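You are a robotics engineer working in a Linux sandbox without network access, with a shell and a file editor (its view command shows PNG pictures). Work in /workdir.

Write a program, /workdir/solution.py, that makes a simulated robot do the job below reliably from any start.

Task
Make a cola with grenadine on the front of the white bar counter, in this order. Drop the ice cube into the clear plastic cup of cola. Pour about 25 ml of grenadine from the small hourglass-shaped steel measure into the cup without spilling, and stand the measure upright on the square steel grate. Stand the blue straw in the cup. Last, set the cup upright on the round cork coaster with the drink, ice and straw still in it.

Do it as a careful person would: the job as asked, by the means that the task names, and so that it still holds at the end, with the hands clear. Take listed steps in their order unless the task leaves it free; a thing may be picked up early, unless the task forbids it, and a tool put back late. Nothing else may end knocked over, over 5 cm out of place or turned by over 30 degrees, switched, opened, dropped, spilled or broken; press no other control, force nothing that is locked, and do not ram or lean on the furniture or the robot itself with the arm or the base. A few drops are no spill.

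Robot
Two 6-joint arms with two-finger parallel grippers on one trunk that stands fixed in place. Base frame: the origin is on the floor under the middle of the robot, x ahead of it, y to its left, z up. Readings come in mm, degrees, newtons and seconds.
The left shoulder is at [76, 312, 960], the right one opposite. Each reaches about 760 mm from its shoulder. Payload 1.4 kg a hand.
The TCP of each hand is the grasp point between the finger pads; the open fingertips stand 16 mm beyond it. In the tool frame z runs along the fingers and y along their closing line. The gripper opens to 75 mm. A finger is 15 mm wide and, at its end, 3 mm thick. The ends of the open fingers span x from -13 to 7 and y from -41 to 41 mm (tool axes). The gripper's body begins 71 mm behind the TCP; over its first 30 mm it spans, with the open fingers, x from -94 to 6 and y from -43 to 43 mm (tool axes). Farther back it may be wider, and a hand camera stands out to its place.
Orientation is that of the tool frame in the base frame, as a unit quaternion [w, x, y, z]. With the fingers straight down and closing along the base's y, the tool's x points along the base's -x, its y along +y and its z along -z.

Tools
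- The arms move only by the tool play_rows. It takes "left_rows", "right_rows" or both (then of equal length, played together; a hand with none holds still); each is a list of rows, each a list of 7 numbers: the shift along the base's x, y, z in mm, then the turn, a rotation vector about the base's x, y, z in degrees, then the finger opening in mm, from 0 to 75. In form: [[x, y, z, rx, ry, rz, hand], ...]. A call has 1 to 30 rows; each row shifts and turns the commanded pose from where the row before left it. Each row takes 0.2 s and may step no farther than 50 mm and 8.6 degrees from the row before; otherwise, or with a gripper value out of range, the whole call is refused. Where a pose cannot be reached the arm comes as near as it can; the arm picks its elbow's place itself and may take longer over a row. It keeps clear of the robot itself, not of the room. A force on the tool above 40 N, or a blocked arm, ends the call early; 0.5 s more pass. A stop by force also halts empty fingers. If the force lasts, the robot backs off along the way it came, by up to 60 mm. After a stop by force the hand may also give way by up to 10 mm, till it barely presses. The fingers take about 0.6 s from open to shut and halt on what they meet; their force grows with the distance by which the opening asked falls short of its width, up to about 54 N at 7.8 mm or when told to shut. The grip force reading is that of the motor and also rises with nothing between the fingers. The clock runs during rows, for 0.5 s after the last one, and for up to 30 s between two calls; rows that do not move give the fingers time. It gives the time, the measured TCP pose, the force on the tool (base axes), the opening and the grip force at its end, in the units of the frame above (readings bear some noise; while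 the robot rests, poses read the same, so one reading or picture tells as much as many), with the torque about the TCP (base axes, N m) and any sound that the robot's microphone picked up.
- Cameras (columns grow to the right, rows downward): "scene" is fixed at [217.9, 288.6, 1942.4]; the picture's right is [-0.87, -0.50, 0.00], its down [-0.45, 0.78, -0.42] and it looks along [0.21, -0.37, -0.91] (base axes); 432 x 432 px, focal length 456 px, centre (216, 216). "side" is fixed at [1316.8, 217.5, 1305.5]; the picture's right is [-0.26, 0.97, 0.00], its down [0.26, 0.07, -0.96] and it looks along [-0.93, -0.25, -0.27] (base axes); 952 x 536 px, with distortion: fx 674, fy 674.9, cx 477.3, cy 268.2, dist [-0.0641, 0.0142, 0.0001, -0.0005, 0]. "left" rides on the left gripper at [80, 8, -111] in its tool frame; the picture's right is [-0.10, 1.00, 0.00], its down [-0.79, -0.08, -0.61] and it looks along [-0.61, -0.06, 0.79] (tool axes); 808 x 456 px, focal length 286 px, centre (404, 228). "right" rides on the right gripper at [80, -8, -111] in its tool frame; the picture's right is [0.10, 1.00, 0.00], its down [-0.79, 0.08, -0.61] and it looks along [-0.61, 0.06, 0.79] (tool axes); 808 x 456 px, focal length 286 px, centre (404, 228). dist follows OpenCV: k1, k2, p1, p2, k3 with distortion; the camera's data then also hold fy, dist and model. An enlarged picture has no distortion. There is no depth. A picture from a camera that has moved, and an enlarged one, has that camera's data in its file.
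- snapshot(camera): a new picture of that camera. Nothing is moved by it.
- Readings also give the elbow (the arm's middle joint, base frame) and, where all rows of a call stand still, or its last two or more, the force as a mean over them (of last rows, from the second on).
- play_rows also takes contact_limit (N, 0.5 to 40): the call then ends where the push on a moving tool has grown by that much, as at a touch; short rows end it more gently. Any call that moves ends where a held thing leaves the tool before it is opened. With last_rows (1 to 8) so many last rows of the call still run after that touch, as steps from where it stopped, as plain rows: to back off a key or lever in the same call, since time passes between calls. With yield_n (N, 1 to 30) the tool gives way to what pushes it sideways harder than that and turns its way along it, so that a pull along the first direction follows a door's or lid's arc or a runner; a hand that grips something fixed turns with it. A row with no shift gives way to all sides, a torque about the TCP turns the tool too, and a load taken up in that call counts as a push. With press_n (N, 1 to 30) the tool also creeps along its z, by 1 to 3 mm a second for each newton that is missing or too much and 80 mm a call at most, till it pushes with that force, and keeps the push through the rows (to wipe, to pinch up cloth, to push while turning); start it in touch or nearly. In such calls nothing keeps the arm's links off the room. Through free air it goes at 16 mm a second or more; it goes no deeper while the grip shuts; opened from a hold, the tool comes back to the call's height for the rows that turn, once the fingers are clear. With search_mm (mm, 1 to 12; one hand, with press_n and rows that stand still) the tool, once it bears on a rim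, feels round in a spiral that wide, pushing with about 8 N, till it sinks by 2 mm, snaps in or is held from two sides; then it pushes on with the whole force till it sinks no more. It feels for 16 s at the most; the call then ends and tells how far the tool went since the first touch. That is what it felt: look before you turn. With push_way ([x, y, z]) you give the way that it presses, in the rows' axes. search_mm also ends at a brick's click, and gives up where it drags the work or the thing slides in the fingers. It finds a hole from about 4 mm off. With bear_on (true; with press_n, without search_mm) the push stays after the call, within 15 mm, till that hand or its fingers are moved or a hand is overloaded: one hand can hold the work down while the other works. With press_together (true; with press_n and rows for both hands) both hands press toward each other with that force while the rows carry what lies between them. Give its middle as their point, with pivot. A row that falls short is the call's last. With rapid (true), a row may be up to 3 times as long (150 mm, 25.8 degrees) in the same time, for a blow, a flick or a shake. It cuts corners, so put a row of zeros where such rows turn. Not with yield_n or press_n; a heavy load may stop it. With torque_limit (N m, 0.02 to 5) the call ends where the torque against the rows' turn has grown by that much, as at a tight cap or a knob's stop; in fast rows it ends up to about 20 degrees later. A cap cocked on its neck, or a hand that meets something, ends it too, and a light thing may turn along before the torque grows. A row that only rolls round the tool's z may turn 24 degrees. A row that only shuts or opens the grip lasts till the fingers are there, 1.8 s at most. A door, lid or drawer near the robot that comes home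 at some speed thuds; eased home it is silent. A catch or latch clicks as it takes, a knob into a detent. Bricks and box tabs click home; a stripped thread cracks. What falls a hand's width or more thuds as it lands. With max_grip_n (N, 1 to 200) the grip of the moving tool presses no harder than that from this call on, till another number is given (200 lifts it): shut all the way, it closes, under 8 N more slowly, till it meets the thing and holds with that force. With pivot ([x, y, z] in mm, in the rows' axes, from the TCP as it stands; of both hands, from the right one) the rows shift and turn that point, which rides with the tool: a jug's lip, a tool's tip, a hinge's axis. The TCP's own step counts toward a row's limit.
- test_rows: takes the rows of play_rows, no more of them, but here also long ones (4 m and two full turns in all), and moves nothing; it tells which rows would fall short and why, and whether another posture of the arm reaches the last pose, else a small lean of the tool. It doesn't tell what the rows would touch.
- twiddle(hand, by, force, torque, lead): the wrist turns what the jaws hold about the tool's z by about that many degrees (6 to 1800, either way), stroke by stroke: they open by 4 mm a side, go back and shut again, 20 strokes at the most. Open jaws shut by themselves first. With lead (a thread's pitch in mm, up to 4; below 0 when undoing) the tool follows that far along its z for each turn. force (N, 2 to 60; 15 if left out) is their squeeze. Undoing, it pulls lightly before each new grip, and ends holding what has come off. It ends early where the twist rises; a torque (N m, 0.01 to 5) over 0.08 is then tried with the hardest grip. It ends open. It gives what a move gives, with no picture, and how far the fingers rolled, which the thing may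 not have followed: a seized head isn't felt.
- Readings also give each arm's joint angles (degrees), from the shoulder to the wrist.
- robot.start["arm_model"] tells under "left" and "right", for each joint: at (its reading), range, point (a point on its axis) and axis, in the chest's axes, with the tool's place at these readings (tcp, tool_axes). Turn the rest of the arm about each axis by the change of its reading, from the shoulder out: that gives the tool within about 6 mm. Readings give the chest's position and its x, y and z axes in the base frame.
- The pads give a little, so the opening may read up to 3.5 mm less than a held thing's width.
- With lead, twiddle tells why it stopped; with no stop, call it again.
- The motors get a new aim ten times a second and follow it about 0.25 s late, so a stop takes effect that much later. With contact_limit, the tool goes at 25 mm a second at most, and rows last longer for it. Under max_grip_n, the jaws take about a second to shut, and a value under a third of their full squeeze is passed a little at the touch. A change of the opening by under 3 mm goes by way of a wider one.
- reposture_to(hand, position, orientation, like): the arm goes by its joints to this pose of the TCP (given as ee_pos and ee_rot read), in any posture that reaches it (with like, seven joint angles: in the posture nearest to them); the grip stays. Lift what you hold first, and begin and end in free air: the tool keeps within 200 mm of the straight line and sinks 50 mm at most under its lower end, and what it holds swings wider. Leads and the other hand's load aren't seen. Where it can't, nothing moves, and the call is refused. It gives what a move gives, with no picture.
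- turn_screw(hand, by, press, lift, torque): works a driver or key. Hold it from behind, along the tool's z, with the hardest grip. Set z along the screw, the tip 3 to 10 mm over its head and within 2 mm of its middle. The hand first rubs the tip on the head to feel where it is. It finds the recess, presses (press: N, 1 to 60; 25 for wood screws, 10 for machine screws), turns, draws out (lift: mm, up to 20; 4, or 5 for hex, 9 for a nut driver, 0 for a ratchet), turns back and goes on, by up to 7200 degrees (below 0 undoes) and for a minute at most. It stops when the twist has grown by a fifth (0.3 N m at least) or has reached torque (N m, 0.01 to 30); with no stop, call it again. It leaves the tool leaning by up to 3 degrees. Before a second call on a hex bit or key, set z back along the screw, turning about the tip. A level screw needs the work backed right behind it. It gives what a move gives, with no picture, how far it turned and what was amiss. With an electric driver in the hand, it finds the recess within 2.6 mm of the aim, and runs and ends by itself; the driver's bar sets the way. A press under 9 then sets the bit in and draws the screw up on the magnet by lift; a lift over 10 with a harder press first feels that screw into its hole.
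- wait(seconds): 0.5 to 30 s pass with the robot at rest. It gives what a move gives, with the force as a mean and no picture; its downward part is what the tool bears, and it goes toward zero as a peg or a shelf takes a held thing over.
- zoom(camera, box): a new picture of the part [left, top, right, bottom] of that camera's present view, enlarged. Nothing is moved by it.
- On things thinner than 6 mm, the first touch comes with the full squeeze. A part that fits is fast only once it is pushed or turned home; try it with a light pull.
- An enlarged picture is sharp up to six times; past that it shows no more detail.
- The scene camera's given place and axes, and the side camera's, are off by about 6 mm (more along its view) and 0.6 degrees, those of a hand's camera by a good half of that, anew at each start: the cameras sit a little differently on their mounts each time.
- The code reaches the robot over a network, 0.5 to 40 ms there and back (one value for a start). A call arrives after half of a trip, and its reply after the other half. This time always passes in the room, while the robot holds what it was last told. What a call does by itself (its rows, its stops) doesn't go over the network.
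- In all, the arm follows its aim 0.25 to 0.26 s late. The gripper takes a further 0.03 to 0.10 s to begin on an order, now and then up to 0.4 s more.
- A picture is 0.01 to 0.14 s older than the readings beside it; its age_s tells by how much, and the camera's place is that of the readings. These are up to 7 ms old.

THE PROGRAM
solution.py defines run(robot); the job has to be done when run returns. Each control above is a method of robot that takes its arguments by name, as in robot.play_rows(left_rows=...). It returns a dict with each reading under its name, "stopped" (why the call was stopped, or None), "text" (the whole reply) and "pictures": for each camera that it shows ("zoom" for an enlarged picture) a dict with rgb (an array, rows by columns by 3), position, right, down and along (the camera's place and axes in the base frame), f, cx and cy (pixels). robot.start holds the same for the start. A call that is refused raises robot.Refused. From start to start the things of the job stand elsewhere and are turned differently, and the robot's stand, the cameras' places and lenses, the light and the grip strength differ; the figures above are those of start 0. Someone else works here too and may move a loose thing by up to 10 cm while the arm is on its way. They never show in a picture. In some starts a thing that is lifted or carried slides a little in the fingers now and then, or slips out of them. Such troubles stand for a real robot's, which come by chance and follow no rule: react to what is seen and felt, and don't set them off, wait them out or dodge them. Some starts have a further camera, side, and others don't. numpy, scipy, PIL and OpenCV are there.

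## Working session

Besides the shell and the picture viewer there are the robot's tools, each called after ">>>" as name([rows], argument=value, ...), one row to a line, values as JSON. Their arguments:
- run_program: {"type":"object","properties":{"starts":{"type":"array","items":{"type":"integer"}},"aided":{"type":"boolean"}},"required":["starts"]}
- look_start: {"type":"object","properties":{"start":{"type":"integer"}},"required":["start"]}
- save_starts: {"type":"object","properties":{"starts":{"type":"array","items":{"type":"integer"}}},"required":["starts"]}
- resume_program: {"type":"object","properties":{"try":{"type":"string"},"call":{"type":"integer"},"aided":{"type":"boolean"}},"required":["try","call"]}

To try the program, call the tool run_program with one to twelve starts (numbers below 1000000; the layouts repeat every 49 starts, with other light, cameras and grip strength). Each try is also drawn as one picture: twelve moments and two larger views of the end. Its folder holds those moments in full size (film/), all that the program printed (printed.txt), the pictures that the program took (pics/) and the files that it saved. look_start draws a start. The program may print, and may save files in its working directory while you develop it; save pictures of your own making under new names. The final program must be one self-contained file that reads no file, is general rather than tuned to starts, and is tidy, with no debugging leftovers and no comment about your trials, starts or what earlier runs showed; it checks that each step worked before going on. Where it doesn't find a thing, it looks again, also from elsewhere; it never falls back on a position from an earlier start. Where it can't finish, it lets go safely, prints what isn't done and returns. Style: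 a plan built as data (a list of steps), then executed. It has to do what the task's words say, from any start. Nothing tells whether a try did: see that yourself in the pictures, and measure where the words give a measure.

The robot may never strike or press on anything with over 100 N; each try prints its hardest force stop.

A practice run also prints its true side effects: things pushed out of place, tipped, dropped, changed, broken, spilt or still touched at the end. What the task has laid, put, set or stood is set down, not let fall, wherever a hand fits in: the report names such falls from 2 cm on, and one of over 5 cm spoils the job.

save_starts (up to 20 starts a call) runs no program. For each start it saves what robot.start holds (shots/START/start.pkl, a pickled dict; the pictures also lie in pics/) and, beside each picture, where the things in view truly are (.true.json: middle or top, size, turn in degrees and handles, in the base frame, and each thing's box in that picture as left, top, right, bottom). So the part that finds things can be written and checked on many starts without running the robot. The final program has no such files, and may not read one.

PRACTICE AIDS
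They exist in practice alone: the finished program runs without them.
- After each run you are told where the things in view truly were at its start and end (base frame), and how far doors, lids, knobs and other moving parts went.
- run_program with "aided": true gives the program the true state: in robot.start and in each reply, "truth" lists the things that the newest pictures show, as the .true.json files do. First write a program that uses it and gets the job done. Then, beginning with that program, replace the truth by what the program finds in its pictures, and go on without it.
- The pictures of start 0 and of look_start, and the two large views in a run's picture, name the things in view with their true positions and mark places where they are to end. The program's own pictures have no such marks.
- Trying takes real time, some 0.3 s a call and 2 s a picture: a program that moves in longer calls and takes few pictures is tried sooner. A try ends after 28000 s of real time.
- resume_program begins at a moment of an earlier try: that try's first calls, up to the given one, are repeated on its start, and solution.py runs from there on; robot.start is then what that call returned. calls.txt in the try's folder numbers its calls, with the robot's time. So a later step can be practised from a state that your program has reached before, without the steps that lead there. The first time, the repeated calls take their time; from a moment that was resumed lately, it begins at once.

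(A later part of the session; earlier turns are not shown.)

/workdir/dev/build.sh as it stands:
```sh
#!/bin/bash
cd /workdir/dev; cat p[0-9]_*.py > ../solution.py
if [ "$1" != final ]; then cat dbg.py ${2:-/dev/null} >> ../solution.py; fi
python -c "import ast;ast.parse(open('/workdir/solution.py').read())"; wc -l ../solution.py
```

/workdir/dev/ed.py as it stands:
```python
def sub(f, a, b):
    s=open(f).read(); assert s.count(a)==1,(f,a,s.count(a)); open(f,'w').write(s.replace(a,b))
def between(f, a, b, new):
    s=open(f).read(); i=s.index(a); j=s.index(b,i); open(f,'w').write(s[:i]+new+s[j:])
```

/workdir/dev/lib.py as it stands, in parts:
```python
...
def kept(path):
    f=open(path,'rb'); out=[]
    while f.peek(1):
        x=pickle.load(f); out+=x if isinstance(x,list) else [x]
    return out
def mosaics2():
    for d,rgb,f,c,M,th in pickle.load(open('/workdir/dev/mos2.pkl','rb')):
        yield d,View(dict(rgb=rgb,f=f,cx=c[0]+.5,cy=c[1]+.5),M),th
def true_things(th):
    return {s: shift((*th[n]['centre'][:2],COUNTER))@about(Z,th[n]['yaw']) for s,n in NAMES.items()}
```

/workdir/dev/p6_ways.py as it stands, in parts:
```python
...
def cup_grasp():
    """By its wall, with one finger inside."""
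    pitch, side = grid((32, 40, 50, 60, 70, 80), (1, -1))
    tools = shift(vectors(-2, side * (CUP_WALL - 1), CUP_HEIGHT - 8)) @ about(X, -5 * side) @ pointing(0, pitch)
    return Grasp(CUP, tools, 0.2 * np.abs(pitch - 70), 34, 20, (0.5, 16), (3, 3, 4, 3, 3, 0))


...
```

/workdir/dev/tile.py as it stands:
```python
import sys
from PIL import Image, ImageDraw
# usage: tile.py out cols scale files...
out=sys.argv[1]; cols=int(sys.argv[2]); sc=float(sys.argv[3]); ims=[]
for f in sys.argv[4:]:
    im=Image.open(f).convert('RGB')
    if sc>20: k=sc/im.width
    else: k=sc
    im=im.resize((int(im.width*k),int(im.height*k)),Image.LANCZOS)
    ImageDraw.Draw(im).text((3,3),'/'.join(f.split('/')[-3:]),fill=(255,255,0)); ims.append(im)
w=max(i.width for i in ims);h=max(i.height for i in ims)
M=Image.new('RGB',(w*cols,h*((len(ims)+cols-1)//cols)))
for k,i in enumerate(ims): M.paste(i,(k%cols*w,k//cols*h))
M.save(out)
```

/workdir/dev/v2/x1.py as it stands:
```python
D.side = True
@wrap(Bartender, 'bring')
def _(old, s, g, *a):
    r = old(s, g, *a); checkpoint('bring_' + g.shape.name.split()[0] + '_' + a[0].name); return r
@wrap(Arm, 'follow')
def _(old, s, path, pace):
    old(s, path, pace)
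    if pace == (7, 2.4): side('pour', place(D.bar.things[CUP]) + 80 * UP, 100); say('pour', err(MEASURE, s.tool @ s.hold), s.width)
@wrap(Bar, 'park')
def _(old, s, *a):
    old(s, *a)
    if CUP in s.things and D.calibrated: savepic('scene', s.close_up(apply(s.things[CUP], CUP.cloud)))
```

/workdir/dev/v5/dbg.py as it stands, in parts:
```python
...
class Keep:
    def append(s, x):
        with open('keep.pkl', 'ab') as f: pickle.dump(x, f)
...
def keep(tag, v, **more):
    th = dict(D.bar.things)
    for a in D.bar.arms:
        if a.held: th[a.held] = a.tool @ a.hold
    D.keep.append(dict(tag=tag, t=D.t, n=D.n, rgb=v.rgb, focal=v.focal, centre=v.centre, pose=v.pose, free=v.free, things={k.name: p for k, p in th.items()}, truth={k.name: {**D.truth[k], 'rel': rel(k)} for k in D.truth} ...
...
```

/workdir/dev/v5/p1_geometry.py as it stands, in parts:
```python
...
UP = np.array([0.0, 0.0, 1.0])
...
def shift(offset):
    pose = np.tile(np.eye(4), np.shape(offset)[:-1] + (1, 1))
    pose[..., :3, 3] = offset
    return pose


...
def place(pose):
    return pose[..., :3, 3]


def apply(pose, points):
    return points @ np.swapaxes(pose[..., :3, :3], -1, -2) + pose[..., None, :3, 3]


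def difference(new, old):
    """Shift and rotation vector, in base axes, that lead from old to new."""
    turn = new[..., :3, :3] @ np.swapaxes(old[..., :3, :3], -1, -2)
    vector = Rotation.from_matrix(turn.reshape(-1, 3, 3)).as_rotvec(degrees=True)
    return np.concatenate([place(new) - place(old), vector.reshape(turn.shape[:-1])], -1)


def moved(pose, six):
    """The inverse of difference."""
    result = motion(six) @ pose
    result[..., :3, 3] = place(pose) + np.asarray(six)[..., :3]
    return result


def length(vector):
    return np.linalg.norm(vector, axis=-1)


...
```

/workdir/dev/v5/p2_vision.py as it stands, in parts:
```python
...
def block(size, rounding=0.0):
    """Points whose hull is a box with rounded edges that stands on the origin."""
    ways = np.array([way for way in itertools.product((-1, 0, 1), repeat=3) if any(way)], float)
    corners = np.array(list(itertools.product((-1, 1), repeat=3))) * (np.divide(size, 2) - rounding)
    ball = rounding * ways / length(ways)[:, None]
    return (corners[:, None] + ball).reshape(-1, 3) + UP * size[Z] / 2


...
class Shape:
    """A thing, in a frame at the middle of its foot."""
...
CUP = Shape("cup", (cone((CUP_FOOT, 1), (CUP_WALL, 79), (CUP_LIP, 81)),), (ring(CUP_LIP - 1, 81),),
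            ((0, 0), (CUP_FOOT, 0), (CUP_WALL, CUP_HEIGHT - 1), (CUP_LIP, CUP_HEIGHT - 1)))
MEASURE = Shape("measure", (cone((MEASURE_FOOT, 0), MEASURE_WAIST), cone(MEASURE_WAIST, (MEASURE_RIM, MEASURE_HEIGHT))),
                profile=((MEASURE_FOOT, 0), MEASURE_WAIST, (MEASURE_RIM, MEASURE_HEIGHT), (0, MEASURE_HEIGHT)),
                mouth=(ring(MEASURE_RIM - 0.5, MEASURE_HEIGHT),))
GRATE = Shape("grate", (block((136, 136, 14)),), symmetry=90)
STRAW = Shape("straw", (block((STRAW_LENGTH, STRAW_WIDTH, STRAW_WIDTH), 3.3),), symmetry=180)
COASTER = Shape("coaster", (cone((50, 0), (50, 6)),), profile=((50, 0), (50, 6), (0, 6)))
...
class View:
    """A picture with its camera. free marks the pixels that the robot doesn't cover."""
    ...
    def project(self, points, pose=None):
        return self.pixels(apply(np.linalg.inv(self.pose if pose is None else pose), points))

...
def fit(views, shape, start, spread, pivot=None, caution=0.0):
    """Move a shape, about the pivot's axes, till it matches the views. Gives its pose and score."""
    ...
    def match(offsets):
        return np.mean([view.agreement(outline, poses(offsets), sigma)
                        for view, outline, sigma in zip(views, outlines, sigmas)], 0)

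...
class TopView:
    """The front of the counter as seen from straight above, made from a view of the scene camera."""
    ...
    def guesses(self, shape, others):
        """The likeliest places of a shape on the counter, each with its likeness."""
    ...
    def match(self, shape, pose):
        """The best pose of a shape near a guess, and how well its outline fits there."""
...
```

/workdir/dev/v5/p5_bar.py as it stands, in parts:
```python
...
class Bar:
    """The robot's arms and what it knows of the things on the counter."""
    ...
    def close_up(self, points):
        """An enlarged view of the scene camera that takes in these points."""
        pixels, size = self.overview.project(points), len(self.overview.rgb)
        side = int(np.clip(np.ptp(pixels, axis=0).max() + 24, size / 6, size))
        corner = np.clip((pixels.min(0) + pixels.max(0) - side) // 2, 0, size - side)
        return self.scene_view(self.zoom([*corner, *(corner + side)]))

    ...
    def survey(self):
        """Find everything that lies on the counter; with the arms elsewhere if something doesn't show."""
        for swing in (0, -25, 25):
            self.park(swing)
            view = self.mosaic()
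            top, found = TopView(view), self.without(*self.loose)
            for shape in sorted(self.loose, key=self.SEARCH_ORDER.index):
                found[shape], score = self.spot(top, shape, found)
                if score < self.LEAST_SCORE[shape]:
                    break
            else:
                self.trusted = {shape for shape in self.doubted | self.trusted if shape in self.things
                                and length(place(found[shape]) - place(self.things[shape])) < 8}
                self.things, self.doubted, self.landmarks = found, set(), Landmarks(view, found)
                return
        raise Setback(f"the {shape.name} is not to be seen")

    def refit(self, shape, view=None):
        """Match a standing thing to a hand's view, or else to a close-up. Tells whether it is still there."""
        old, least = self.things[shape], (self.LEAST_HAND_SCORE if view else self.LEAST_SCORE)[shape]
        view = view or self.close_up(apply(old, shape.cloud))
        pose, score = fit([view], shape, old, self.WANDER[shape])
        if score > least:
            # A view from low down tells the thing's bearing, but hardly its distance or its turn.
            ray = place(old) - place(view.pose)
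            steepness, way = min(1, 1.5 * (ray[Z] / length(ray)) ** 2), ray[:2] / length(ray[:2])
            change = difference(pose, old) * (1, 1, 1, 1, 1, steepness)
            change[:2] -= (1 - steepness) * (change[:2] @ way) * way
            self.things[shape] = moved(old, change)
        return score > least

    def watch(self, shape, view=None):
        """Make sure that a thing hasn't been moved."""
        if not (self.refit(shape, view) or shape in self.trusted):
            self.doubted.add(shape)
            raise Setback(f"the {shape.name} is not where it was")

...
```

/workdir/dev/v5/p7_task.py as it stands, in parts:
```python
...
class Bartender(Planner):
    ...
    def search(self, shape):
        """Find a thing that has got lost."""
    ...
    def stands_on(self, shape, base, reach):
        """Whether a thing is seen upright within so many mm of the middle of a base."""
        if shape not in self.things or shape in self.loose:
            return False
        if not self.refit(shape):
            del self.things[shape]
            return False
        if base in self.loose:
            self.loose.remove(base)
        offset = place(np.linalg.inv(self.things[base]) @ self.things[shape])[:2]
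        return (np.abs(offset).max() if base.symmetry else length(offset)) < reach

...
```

```bash
cd /workdir/runs; for d in 019_start3*; do echo "== $d"; grep -h "MOVED\|SETBACK\|STOPPED\|reply" $d/log.txt | cut -c1-170 | head -24; done
```

```text
== 019_start354
[264]   MOVED straw [ 3. -8. -1.] tilt 169 hands [59, 675] call 177
[292]   MOVED cup [ 4. -2.  1.] tilt 2 hands [801, 52] call 194
[292]   MOVED straw [ 0. -2.  3.] tilt 173 hands [829, 7] call 194
[308]   MOVED coaster [3. 1. 0.] tilt 0 hands [869, 84] call 205
[309]   MOVED straw [-3.  0. -1.] tilt 169 hands [889, 7] call 207
[311]   MOVED straw [-22.  29. -10.] tilt 145 hands [889, 10] call 208
== 019_start356
[142]   STOPPED stopped in row 13 (right hand): the held thing left the tool; the commanded pose is now the measured one
[143] SETBACK the right arm was stopped (stopped in row 13 (right hand): the held thing left the tool; the commanded pose is now the measured one)
[166] SETBACK the measure is not to be seen
[187] SETBACK the measure is not to be seen
[209] SETBACK the measure is not to be seen
== 019_start359
[100]   MOVED ice cube [-75.  46.   0.] tilt 0 hands [43, 912] call 48
[358]   MOVED straw [ -8. -15.  -9.] tilt 145 hands [60, 829] call 231
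[384]   MOVED cup [ 0. -3.  0.] tilt 0 hands [50, 825] call 247
[384]   MOVED straw [6. 3. 2.] tilt 147 hands [42, 814] call 247
[402]   MOVED coaster [ 6. -4.  0.] tilt 0 hands [88, 606] call 261
[403]   MOVED straw [-1. -3. -3.] tilt 145 hands [45, 581] call 263
== 019_start367
[119]   MOVED ice cube [-105.   23.    0.] tilt 0 hands [74, 855] call 52
[152]   MOVED ice cube [7. 3. 0.] tilt 1 hands [13, 818] call 84
[347]   MOVED straw [-3.  4. -3.] tilt 26 hands [57, 874] call 211
[349]   MOVED straw [ 5.  6. -3.] tilt 31 hands [54, 877] call 212
[377]   MOVED straw [44.  2. -3.] tilt 36 hands [46, 885] call 229
[394]   MOVED coaster [ 3. -2.  0.] tilt 0 hands [86, 632] call 241
[394]   MOVED cup [ 1. -3. -2.] tilt 0 hands [47, 620] call 243
[394]   MOVED straw [ 3. -1. -2.] tilt 36 hands [52, 627] call 243
== 019_start376
[102]   MOVED ice cube [-68.  -2.   0.] tilt 0 hands [66, 965] call 44
[132]   MOVED ice cube [-64. -28.   0.] tilt 0 hands [41, 930] call 63
[160]   MOVED ice cube [-33.  -6.   0.] tilt 0 hands [45, 876] call 84
[189]   MOVED ice cube [6. 5. 0.] tilt 1 hands [13, 857] call 112
[321]   MOVED measure [ 4.  2. -1.] tilt 0 hands [928, 28] call 195
[368]   MOVED straw [-3. -2. -2.] tilt 23 hands [67, 914] call 230
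[370]   MOVED straw [  4. -11.  -6.] tilt 34 hands [66, 912] call 231
[391]   MOVED cup [ 4. -2.  1.] tilt 1 hands [46, 915] call 246
[391]   MOVED straw [49. -5. -1.] tilt 36 hands [43, 904] call 246
[407]   MOVED coaster [ 3. -3.  0.] tilt 0 hands [87, 669] call 258
[409]   MOVED straw [ 3.  1. -1.] tilt 36 hands [44, 651] call 260
== 019_start381
[112]   MOVED ice cube [-43. -67.   0.] tilt 0 hands [836, 42] call 48
[120] SETBACK the grate is not where it was
[236]   MOVED measure [ 3.  0. -1.] tilt 0 hands [1048, 33] call 145
[279]   MOVED straw [ -4. -21.  -4.] tilt 152 hands [47, 647] call 180
[281]   MOVED straw [-10.  -2.  -4.] tilt 146 hands [52, 628] call 181
[307]   MOVED straw [12. 11.  1.] tilt 145 hands [796, 63] call 198
[321]   MOVED coaster [3. 1. 0.] tilt 0 hands [892, 85] call 210
[323]   MOVED straw [7. 9. 1.] tilt 147 hands [903, 61] call 213
== 019_start382
[89]   MOVED ice cube [-19. -11.   0.] tilt 0 hands [822, 37] call 46
[134]   MOVED ice cube [-59. -48.   0.] tilt 0 hands [819, 74] call 69
[184]   MOVED ice cube [-83. -24.   0.] tilt 0 hands [826, 43] call 90
[363]   MOVED straw [-1.  4. -2.] tilt 23 hands [68, 724] call 213
[365]   MOVED straw [-21.  -3.  -6.] tilt 34 hands [69, 727] call 214
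[392]   MOVED cup [4. 1. 1.] tilt 2 hands [696, 46] call 231
[392]   MOVED straw [ -8. -16.  -1.] tilt 39 hands [667, 58] call 231
[407]   MOVED coaster [2. 2. 0.] tilt 0 hands [924, 91] call 242
[409]   MOVED straw [8. 2. 1.] tilt 34 hands [892, 59] call 245
== 019_start384
[260]   MOVED straw [-5.  1.  0.] tilt 9 hands [70, 873] call 150
[262]   MOVED straw [-1.  5. -1.] tilt 11 hands [63, 872] call 151
[286]   MOVED cup [ 1. -3.  1.] tilt 2 hands [44, 887] call 167
[286]   MOVED straw [ 43. -31. -10.] tilt 35 hands [50, 877] call 167
[303]   MOVED coaster [ 2. -2.  0.] tilt 0 hands [79, 736] call 180
[304]   MOVED straw [ 9. 14.  0.] tilt 35 hands [55, 710] call 182
== 019_start389
[102]   MOVED ice cube [-90.  62.   0.] tilt 0 hands [71, 830] call 45
[142]   MOVED ice cube [-15.  30.   0.] tilt 0 hands [45, 836] call 68
[288]   MOVED straw [73. 38. -1.] tilt 90 hands [128, 1000] call 170
[302] SETBACK the fingers missed the straw
[348]   MOVED straw [-4.  3. -2.] tilt 23 hands [72, 744] call 225
[350]   MOVED straw [ 3. -6. -7.] tilt 35 hands [69, 745] call 226
[379]   MOVED straw [15. 19.  1.] tilt 39 hands [635, 40] call 245
[395]   MOVED coaster [6. 3. 0.] tilt 0 hands [795, 81] call 258
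[396]   MOVED cup [ 3. -1. -2.] tilt 0 hands [787, 43] call 260
[396]   MOVED straw [ 38. -29.   0.] tilt 34 hands [763, 51] call 260
== 019_start391
[109]   MOVED ice cube [-41.  62.   0.] tilt 0 hands [40, 789] call 44
[283]   MOVED straw [-6. -1. -2.] tilt 25 hands [68, 693] call 169
[285]   MOVED straw [-4.  8. -4.] tilt 32 hands [62, 690] call 170
[310]   MOVED cup [5. 2. 1.] tilt 3 hands [674, 47] call 186
[310]   MOVED straw [ 5. 18. -2.] tilt 38 hands [671, 42] call 186
[326]   MOVED coaster [4. 3. 0.] tilt 0 hands [835, 84] call 199
[328]   MOVED straw [41. 19.  3.] tilt 32 hands [815, 42] call 201
```

```bash
cd /workdir/runs; sed -n '/pick straw/,/picked call/p' 019_start389/log.txt | cut -c1-200; echo; sed -n '/drawn/,/SETBACK/p' 019_start381/log.txt | cut -c1-200 | head -20; grep "grate est" 019_start381/log.txt | cut -c1-150
```

```text
[280] pick straw left pitch 66 [-67.3   0.   17.8]
[285] sight 0.60 chi 1.1 [ 0.4  0.2 -0.3]
[285] fit scene 0.93 [0. 0. 0. 0. 0. 0.] straw est-true [ 0.3  1.5 -0.5] tilt 90/90 pic [64]
[285] fit hand 0.93 [-0.6 -0.1  0.   0.   0.   0.3] straw est-true [-0.2  1.5 -0.5] tilt 90/90 pic [65]
[288]   MOVED straw [73. 38. -1.] tilt 90 hands [128, 1000] call 170
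[288] sight 0.29
[288] fit scene 0.60 [10.7 30.5  0.   0.   0.   6.6] straw est-true [-62.3  -6.5   0.5] tilt 90/90 pic [66]
[288] fit hand 0.02 [17.3 -2.3  0.   0.   0.  -4.4] straw est-true [-45.   -8.8   0.5] tilt 90/90 pic [67]
[294] settle [-1.3  0.2 -0.8] -> [-1.3  0.2 -0.8] 0
[297] lower [-0.   0.2 -1.   0.2  0.1  0.1] 5 z None
[300] grip 0 left 0.0 tcp [516.7 343.8 916.9] shifted [1.9 0.2 0.1] q [-5. 31. 80. 43. 90.  1.]
[302] grip 36 left 35.9 tcp [516.  347.5 917.6] shifted [-0.7  3.7  0.7] q [-6. 31. 80. 43. 91.  1.]
[302] SETBACK the fingers missed the straw
[308] mosaic
[308] find 0.80 coaster est-true [0.3 2.2 0. ] tilt 0/0
[308] find 0.66 cup est-true [ 0.3  2.1 -0.5] tilt 0/0
[308] find 0.93 straw est-true [-0.1  0.7  0.5] tilt 90/90
[308] fit scene 0.65 [0.2 0.5 0.  0.  0.  0. ] cup est-true [ 0.5  2.6 -0.5] tilt 0/0 pic [70]
[308] ice (array([-8.,  6.]), np.float32(596.78485)) [ -7.   3. -21.]
[308] fit scene 0.86 [-0.2 -0.1  0.   0.   0.   0. ] coaster est-true [0.1 2.1 0. ] tilt 0/0 pic [71]
[308] fit scene 0.66 [0.3 0.2 0.  0.  0.  0. ] cup est-true [ 0.8  2.8 -0.5] tilt 0/0 pic [72]
[308] fit scene 0.94 [ 0.2 -0.1  0.   0.   0.   0.1] straw est-true [0.1 0.5 0.5] tilt 90/90 pic [73]
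[308] pick straw left pitch 66 [-67.3   0.   17.8]
[314] sight 0.77 chi 4.4 [-0.1  0.5 -0.2]
[314] fit scene 0.94 [0. 0. 0. 0. 0. 0.] straw est-true [-0.3  1.5  0.5] tilt 90/90 pic [74]
[314] fit hand 0.95 [-3.3  1.2  0.   0.   0.   0.5] straw est-true [-3.7  2.7  0.5] tilt 90/90 pic [75]
[316] sight 0.77 chi 1.7 [ 0.2 -0.1  0. ]
[316] fit scene 0.96 [ 2.2 -1.2  0.   0.   0.  -0.1] straw est-true [0.4 1.3 0.5] tilt 90/90 pic [76]
[316] fit hand 0.94 [-4.9  1.5 -0.   0.   0.   0.3] straw est-true [-4.5  2.8  0.5] tilt 90/90 pic [77]
[321] settle [-1.1 -0.5 -0.5] -> [-1.1 -0.5 -0.5] 0
[324] lower [ 2.1  0.6 -1.3  0.1 -0.8 -0. ] 5 z None
[327] grip 0 left 5.8 tcp [577.6 360.4 916. ] shifted [ 0.1 -0.4 -0.5] q [-7. 48. 52. 54. 86. -7.]
[329] picked call 213 straw est-true [-0.7  3.5  1.3] tilt 89/91

[120] drawn (array([-43., -67.,   0.]), {'name': 'ice cube', 'centre': [625.0, -150.0, 912.0], 'size': [26.0, 26.0, 24.0], 'yaw': 62.0, 'tilt': 0, 'foot_top_z': [900.0, 924.0]}) ice cube est-true [-1.
[120] fit scene 0.87 [-0. -0.  0.  0.  0.  0.] coaster est-true [-0.7 -1.5  0. ] tilt 0/0 pic [8]
[120] fit scene 0.71 [0.6 0.2 0.  0.  0.  0. ] cup est-true [-0.3 -1.2 -0.5] tilt 0/0 pic [9]
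[120] fit scene 0.80 [ 0.3 -0.1  0.   0.   0.   0. ] measure est-true [-0.3 -1.5  0. ] tilt 0/0 pic [10]
[120] fit scene 0.33 [ 0.2  0.   0.   0.   0.  -0.1] grate est-true [-1.1 -2.2  0. ] tilt 0/0 pic [11]
[120] SETBACK the grate is not where it was
[13] find 0.44 grate est-true [-0.5  2.4  0. ] tilt 0/0
[120] find 0.45 grate est-true [-1.4 -2.3  0. ] tilt 0/0
[120] fit scene 0.33 [ 0.2  0.   0.   0.   0.  -0.1] grate est-true [-1.1 -2.2  0. ] tilt 0/0 pic [11]
[120] find 0.45 grate est-true [-1.4 -2.3  0. ] tilt 0/0
[120] fit scene 0.33 [ 0.2  0.   0.   0.   0.  -0.2] grate est-true [-1.2 -2.3  0. ] tilt 0/0 pic [16]
[165] fit scene 0.33 [ 0.2 -0.1  0.   0.   0.  -0.2] grate est-true [-2.1 -2.6  0. ] tilt 0/0 pic [33]
[227] fit scene 0.47 [-0.1 -0.9  0.   0.   0.  -0.4] grate est-true [-2.1 -2.8  0. ] tilt 0/0 pic [51]
[227] fit hand 0.26 [-11.8   4.3   0.    0.    0.    5.1] grate est-true [-13.9   1.6   0. ] tilt 0/0 pic [52]
```

```bash
cd /workdir/runs; rm -f /workdir/a.png; python ../dev/tile.py /workdir/a.png 3 600 019_start381/d011_fit.jpg 019_start381/d051_fit.jpg 019_start381/d052_fit.jpg 019_start389/d065_fit.jpg 019_start389/d066_fit.jpg 019_start389/d067_fit.jpg; for n in grate coaster cup measure straw "ice cube"; do echo $n find: $(cat 01[5-9]_start*/log.txt | grep "find .* $n est" | grep -v "/89" | awk '{print $3}' | sort -n | head -14); echo $n close: $(cat 01[5-9]_start*/log.txt | grep "fit scene .* $n est" | grep -v "/89" | awk '{print $4}' | sort -n | head -24); done
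```

```text
grate find: 0.44 0.45 0.45 0.50 0.52 0.54 0.55 0.56 0.59 0.60 0.60 0.60 0.61 0.61
grate close: 0.29 0.33 0.33 0.33 0.39 0.41 0.42 0.42 0.42 0.42 0.44 0.45 0.45 0.45 0.45 0.46 0.47 0.48 0.48 0.49 0.49 0.49 0.49 0.49
coaster find: 0.73 0.73 0.75 0.75 0.77 0.78 0.78 0.78 0.78 0.79 0.79 0.80 0.80 0.80
coaster close: 0.08 0.20 0.24 0.46 0.48 0.48 0.51 0.57 0.58 0.59 0.61 0.62 0.66 0.66 0.68 0.68 0.69 0.72 0.73 0.79 0.79 0.80 0.80 0.80
cup find: 0.47 0.49 0.49 0.49 0.50 0.50 0.50 0.51 0.51 0.51 0.51 0.51 0.51 0.51
cup close: 0.00 0.00 0.00 0.00 0.01 0.01 0.02 0.02 0.03 0.04 0.04 0.06 0.09 0.10 0.11 0.15 0.19 0.19 0.19 0.19 0.19 0.21 0.24 0.24
measure find: 0.73 0.73 0.73 0.73 0.73 0.74 0.74 0.74 0.74 0.74 0.74 0.74 0.74 0.74
measure close: 0.34 0.36 0.40 0.42 0.43 0.45 0.48 0.49 0.49 0.49 0.50 0.50 0.50 0.51 0.51 0.51 0.51 0.51 0.52 0.52 0.53 0.53 0.56 0.58
straw find: 0.92 0.92 0.92 0.92 0.92 0.93 0.93 0.93 0.93 0.93 0.93 0.93 0.93 0.93
straw close: 0.00 0.00 0.17 0.17 0.29 0.33 0.49 0.51 0.60 0.66 0.71 0.73 0.73 0.74 0.74 0.75 0.79 0.80 0.84 0.84 0.85 0.91 0.92 0.92
ice cube find: 0.58 0.59 0.59 0.59 0.59 0.59 0.59 0.59 0.59 0.59 0.59 0.59 0.59 0.59
ice cube close: 0.00 0.00 0.00 0.00 0.00 0.00 0.00 0.00 0.00 0.00 0.00 0.00 0.00 0.00 0.01 0.01 0.01 0.01 0.01 0.01 0.01 0.02 0.04 0.05
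```

View /workdir/a.png

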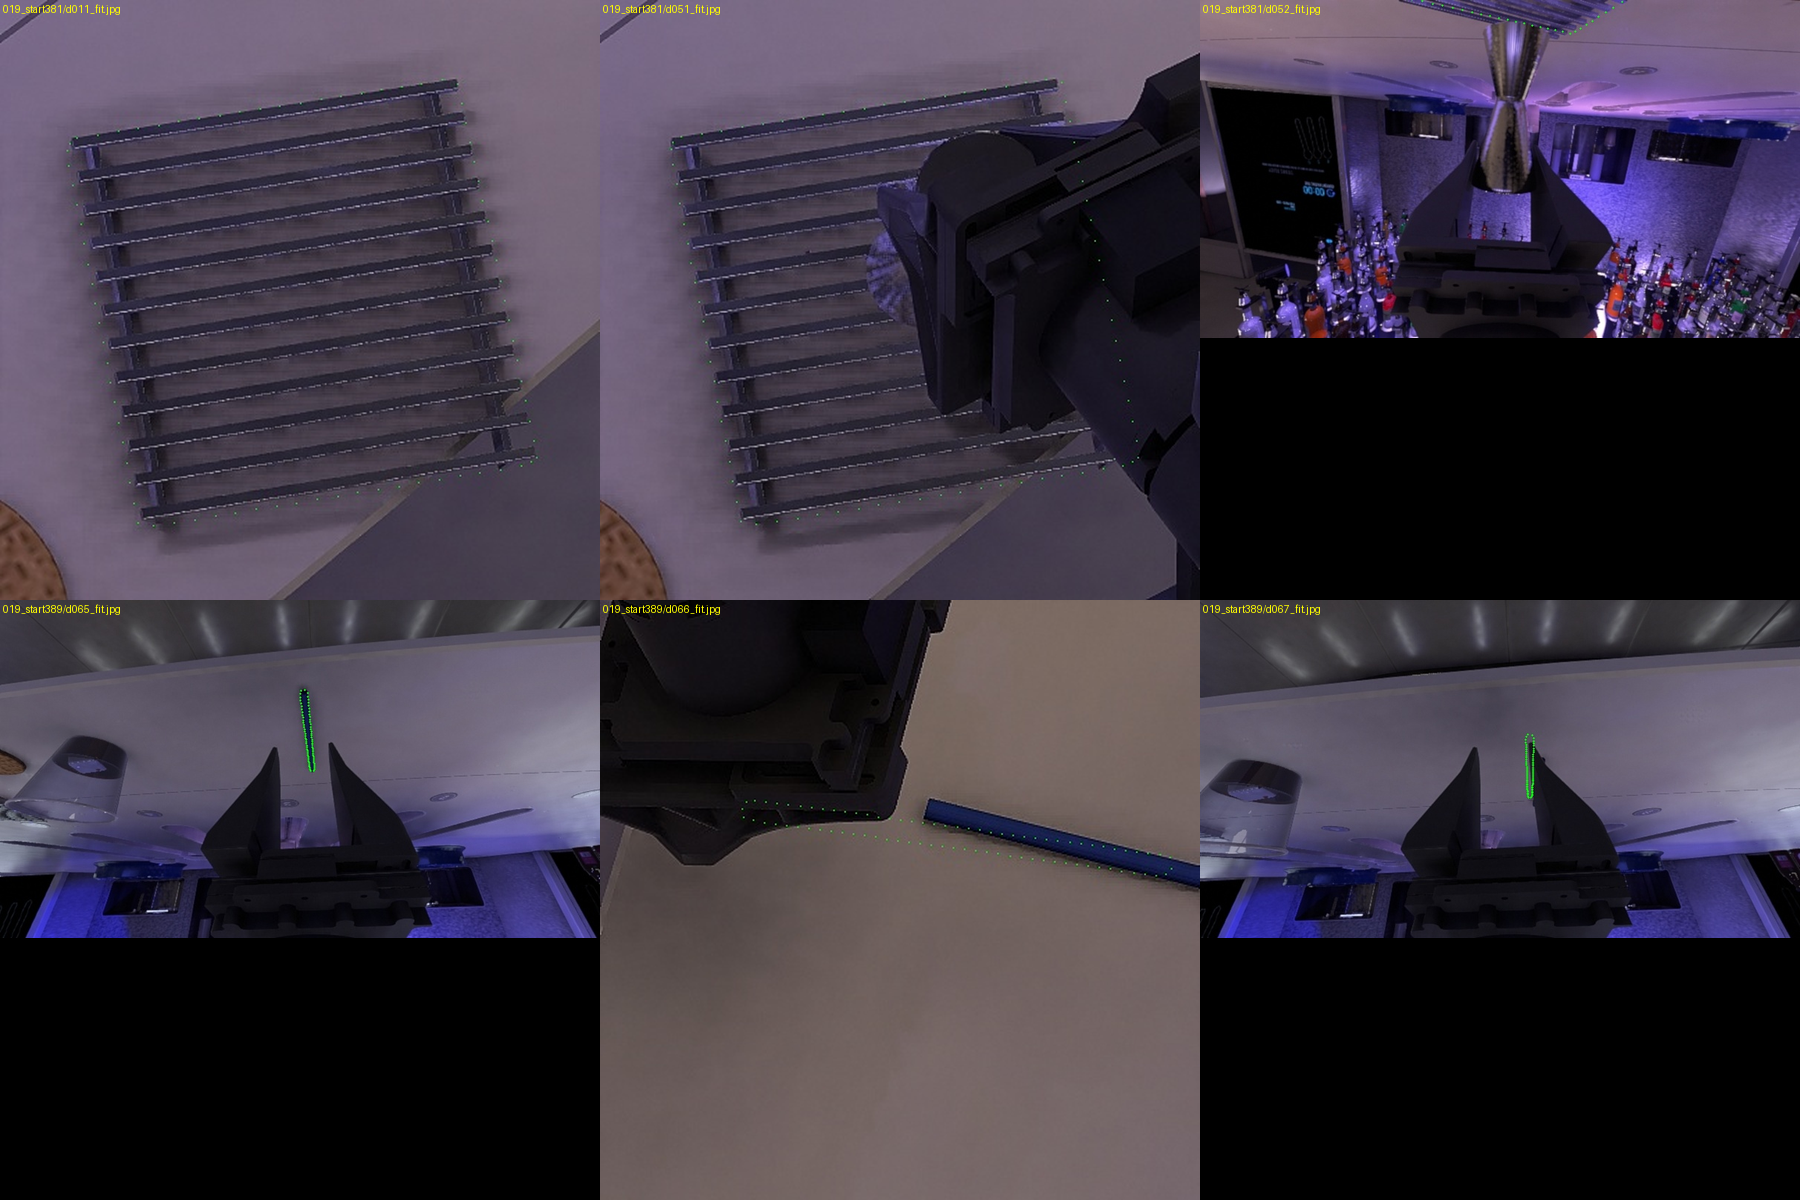

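```bash
cd /workdir/dev; cat lib.py; cat > t45.py <<'E'
from lib import *
import glob
alts={'box':GRATE.solids[0],'slab136':block((136,136,4))+10*UP,'slab134':block((134,134,4))+10*UP,'slab132':block((132,132,4))+10*UP}
shapes={k:Shape('grate',(v,),symmetry=90) for k,v in alts.items()}
rng=np.random.default_rng(1); res={k:[] for k in shapes}; mv={k:[] for k in shapes}
for f in sorted(glob.glob('../runs/01[79]_start*/keep.pkl')):
    for k in kept(f):
        if k['tag']!='scene' or 'grate' not in k['things']: continue
        v=View(dict(rgb=k['rgb'],f=k['focal'],cx=k['centre'][0]+.5,cy=k['centre'][1]+.5),k['pose']); v.free=k['free']; p=k['things']['grate']
        if length(v.project(place(p)[None])[0]-216)>40: continue
        for n,s in shapes.items():
            r,sc=fit([v],s,p,Bar.WANDER[GRATE]); res[n].append((sc,*(place(r)-k['truth']['grate']['rel'])[:2]))
            for _ in range(3):
                a=rng.uniform(0,6.28); d=rng.uniform(20,70); q=shift((d*np.cos(a),d*np.sin(a),0))@p
                r,sc=fit([v],s,q,Bar.WANDER[GRATE]); mv[n].append((sc,length(place(r)-place(q))))
        break
np.set_printoptions(precision=2,suppress=True,linewidth=200)
for n in shapes:
    a=np.array(res[n]); m=np.array(mv[n]); m=m[np.argsort(-m[:,0])]
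    print(n,np.sort(a[:,0]),'err',np.abs(a[:,1:]).mean(0),'\n   moved',m[:10].T)
E
python t45.py
```

```text
import glob,pickle,time,sys
for _f in sorted(glob.glob('/workdir/dev/p[0-9]_*.py')): exec(compile(open(_f).read(),_f,'exec'))
np.set_printoptions(precision=2,suppress=True,linewidth=200)
NAMES={ICE:'ice cube',CUP:'clear plastic cup',MEASURE:'spirit measure',GRATE:'drip tray grate',STRAW:'paper straw',COASTER:'coaster'}
def mosaics():
    for d,rgb,f,c,M,th in pickle.load(open('/workdir/dev/mos.pkl','rb')):
        yield d,View(dict(rgb=rgb,f=f,cx=c[0]+.5,cy=c[1]+.5),M),th
def draw(v,shape,pose,im=None,col=(0,255,0)):
    im=v.rgb.copy() if im is None else im
    for u in np.nan_to_num(v.project(apply(pose,shape.outline(v,pose)[0]))): cv2.circle(im,(int(round(u[0])),int(round(u[1]))),0,col,-1)
    return im
def sheet(ims,cols,f='/workdir/dev/a.png'):
    ims=list(ims); h=max(i.shape[0] for i in ims); w=max(i.shape[1] for i in ims)
    ims=[np.pad(i,((0,h-i.shape[0]),(0,w-i.shape[1]),(0,0))) for i in ims]; ims+=[ims[0]*0]*(-len(ims)%cols)
    cv2.imwrite(f,np.vstack([np.hstack(ims[i:i+cols]) for i in range(0,len(ims),cols)])[...,::-1])
def kept(path):
    f=open(path,'rb'); out=[]
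    while f.peek(1):
        x=pickle.load(f); out+=x if isinstance(x,list) else [x]
    return out
def mosaics2():
    for d,rgb,f,c,M,th in pickle.load(open('/workdir/dev/mos2.pkl','rb')):
        yield d,View(dict(rgb=rgb,f=f,cx=c[0]+.5,cy=c[1]+.5),M),th
def true_things(th):
    return {s: shift((*th[n]['centre'][:2],COUNTER))@about(Z,th[n]['yaw']) for s,n in NAMES.items()}
box [0.33 0.42 0.51 0.53 0.54 0.56 0.61 0.61 0.61 0.61 0.62 0.63 0.63 0.64 0.64 0.65 0.69 0.7  0.72 0.72] err [1.89 1.09] 
   moved [[ 0.7   0.59  0.59  0.57  0.56  0.52  0.51  0.48  0.48  0.43]
 [39.79 26.96  4.65 15.44 23.15 12.84  9.37 16.74 11.28  8.27]]
slab136 [0.45 0.48 0.49 0.5  0.53 0.54 0.55 0.58 0.62 0.63 0.63 0.63 0.63 0.64 0.65 0.68 0.68 0.72 0.72 0.73] err [1.74 0.75] 
   moved [[ 0.72  0.55  0.53  0.51  0.47  0.47  0.46  0.45  0.42  0.4 ]
 [45.69 15.66 21.57 16.24 27.41 18.7   8.95  8.41 22.95 16.79]]
slab134 [0.42 0.46 0.49 0.5  0.51 0.53 0.53 0.53 0.55 0.55 0.55 0.56 0.58 0.58 0.6  0.6  0.61 0.64 0.66 0.68] err [2.47 1.31] 
   moved [[ 0.58  0.54  0.53  0.51  0.48  0.46  0.44  0.43  0.42  0.41]
 [49.03 15.67 11.79 21.98 25.61  5.23  6.91  1.78 21.71 28.24]]
slab132 [0.44 0.46 0.47 0.5  0.5  0.51 0.51 0.52 0.52 0.54 0.54 0.54 0.54 0.55 0.57 0.59 0.6  0.65 0.66 0.66] err [3.6  3.18] 
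   moved [[ 0.66  0.66  0.59  0.59  0.55  0.54  0.52  0.51  0.5   0.48]
 [44.54 14.79 36.28 32.65 19.86 17.95 20.38 68.83 30.69 12.42]]
```

```bash
cd /workdir/dev; python - <<'E'
import glob,re,numpy as np
for f in sorted(glob.glob('../runs/01[79]_start*/log.txt')):
    for l in open(f):
        m=re.search(r'\] fit (scene|hand) ([\d.]+) \[([^\]]*)\] (.*?) est-true \[([^\]]*)\]',l)
        if m and float(m[2])>0.33 and np.linalg.norm(np.array(m[3].split(),float)[:2])>8: print(f[8:20],l.strip()[:140])
E
```

```text
017_start247 [183] fit scene 0.58 [ 9.6  1.  -0.   0.   0.   0.1] grate est-true [ 5.  -0.1 -0. ] tilt 0/0 pic [41]
017_start278 [280] fit scene 0.81 [ 0.4  8.4 -0.  -0.   0.   0. ] measure est-true [ 2.7  0.5 -0. ] tilt 0/0 pic [60]
017_start291 [376] fit scene 0.76 [ -5.  -16.1   0.    0.    0.    0. ] cup est-true [ 3.3  1.  -0.5] tilt 0/0 pic [84]
019_start354 [212] fit hand 0.42 [ 7.9 -2.9 -0.   0.   0.   1.3] grate est-true [ 7.8 -2.4 -0. ] tilt 0/0 pic [60]
019_start359 [13] fit scene 0.84 [-0.3 -8.1 -0.   0.   0.  -7.8] straw est-true [426.7 -79.   -0.5] tilt 90/90 pic [2]
019_start367 [13] fit scene 0.73 [-0.9 11.  -0.   0.   0.   1.2] straw est-true [ -68.2 -968.5   -0.5] tilt 90/90 pic [2]
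019_start382 [13] fit scene 0.84 [13.8 -2.7  0.   0.   0.  -1.5] straw est-true [-171.  -260.2   -0.5] tilt 90/90 pic [2]
019_start384 [198] fit hand 0.50 [ 7.  -3.9  0.   0.   0.  -3.4] grate est-true [11. -5.  0.] tilt 0/0 pic [43]
019_start384 [218] fit scene 0.50 [-6.2  8.7  0.   0.   0.   0. ] measure est-true [ 2.9 -0.5  0. ] tilt 0/0 pic [45]
019_start389 [198] fit hand 0.38 [16.1  8.6  0.   0.   0.   0. ] measure est-true [16.5 11.1  0. ] tilt 0/0 pic [40]
019_start389 [288] fit scene 0.60 [10.7 30.5  0.   0.   0.   6.6] straw est-true [-62.3  -6.5   0.5] tilt 90/90 pic [66]
```

```bash
cd /workdir/dev; python - <<'E'
from ed import *
sub('p1_geometry.py','(block((136, 136, 14)),)','(block((136, 136, 4)) + 10 * UP,)') if 'block((136, 136, 14))' in open('p1_geometry.py').read() else sub('p2_vision.py','(block((136, 136, 14)),)','(block((136, 136, 4)) + 10 * UP,)')
between('p5_bar.py','    def refit(self','    def watch(','''    def refit(self, shape, view=None, farthest=12):
        """Match a standing thing to a hand's view, or else to a close-up. Tells whether it is still there."""
        old, least = self.things[shape], (self.LEAST_HAND_SCORE if view else self.LEAST_SCORE)[shape]
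        view = view or self.close_up(apply(old, shape.cloud))
        pose, score = fit([view], shape, old, self.WANDER[shape])
        if score < least or length(place(pose) - place(old)) > farthest:
            return False
        # A view from low down tells the thing's bearing, but hardly its distance or its turn.
        ray = place(old) - place(view.pose)
        steepness, way = min(1, 1.5 * (ray[Z] / length(ray)) ** 2), ray[:2] / length(ray[:2])
        change = difference(pose, old) * (1, 1, 1, 1, 1, steepness)
        change[:2] -= (1 - steepness) * (change[:2] @ way) * way
        self.things[shape] = moved(old, change)
        return True

''')
sub('p7_task.py','if not self.refit(shape):','if not self.refit(shape, farthest=40):')
sub('p5_bar.py','for swing in (0, -25, 25):','for swing, strictness in ((0, 1), (-25, 0.85), (25, 0.7)):')
sub('p5_bar.py','if score < self.LEAST_SCORE[shape]:\n                    break','if score < strictness * self.LEAST_SCORE[shape]:\n                    break')
sub('p6_ways.py','34, 20, (0.5, 16)','34, 40, (0.5, 16)')
E
ls t4*.py t3*.py; grep -l "mosaics2" t*.py; cat t42.py 2>/dev/null | head -30
```

```text
t3.py
t30.py
t31.py
t32.py
t33.py
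t34.py
t35.py
t36.py
t37.py
t38.py
t39.py
t4.py
t40.py
t41.py
t42.py
t43.py
t44.py
t45.py
t41.py
from st import *
import os
out=[]
for d in sorted(glob.glob('../runs/01[57]_*')):
    try: K=kept(d+'/keep.pkl')
    except Exception as e: print(d,e); continue
    nominal=None; last=None
    for i,k in enumerate(K):
        if k['tag']=='hand':
            if k['held'] in ('measure','cup','straw'):
                if last!=(k['held'],k['side']): nominal=np.linalg.inv(k['tool'])@k['things'][k['held']]
                sc=K[i+1] if i+1<len(K) and K[i+1]['tag']=='scene' else None
                out.append(dict(k,run=d[8:],nominal=nominal,scene=sc))
            last=(k['held'],k['side'])
pickle.dump(out,open('held.pkl','wb')); print(len(out))
```

```bash
cd /workdir/dev; cat > t46.py <<'E'
from lib import *
out=[]
for d,v,th in list(mosaics2()):
    top=TopView(v); T=true_things(th); others={s:T[s] for s in (COASTER,CUP,MEASURE)}
    r=[(sc+0.5*l,sc,length((place(p)-place(T[GRATE]))[:2])) for g,l in top.guesses(GRATE,others) for p,sc in [top.match(GRATE,g)]]
    r.sort(reverse=True); out.append((r[0][1],r[0][2],r[0][0]-r[1][0]))
a=np.array(out); print(len(a)); print(np.sort(a[:,0])[:12], np.sort(a[:,1])[-8:], np.sort(a[:,2])[:8])
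E
python t46.py; ./build.sh dev x1.py; python -c "print([392+k for k in (9,11,14,43,46,15,41,30,38,31)])"
```

```text
24
[0.53 0.58 0.58 0.6  0.61 0.63 0.64 0.64 0.64 0.65 0.65 0.65] [18.68 18.69 19.44 20.24 20.55 20.55 22.92 25.16] [0.   0.   0.   0.01 0.04 0.38 0.4  0.44]
1836 ../solution.py
[401, 403, 406, 435, 438, 407, 433, 422, 430, 423]
```

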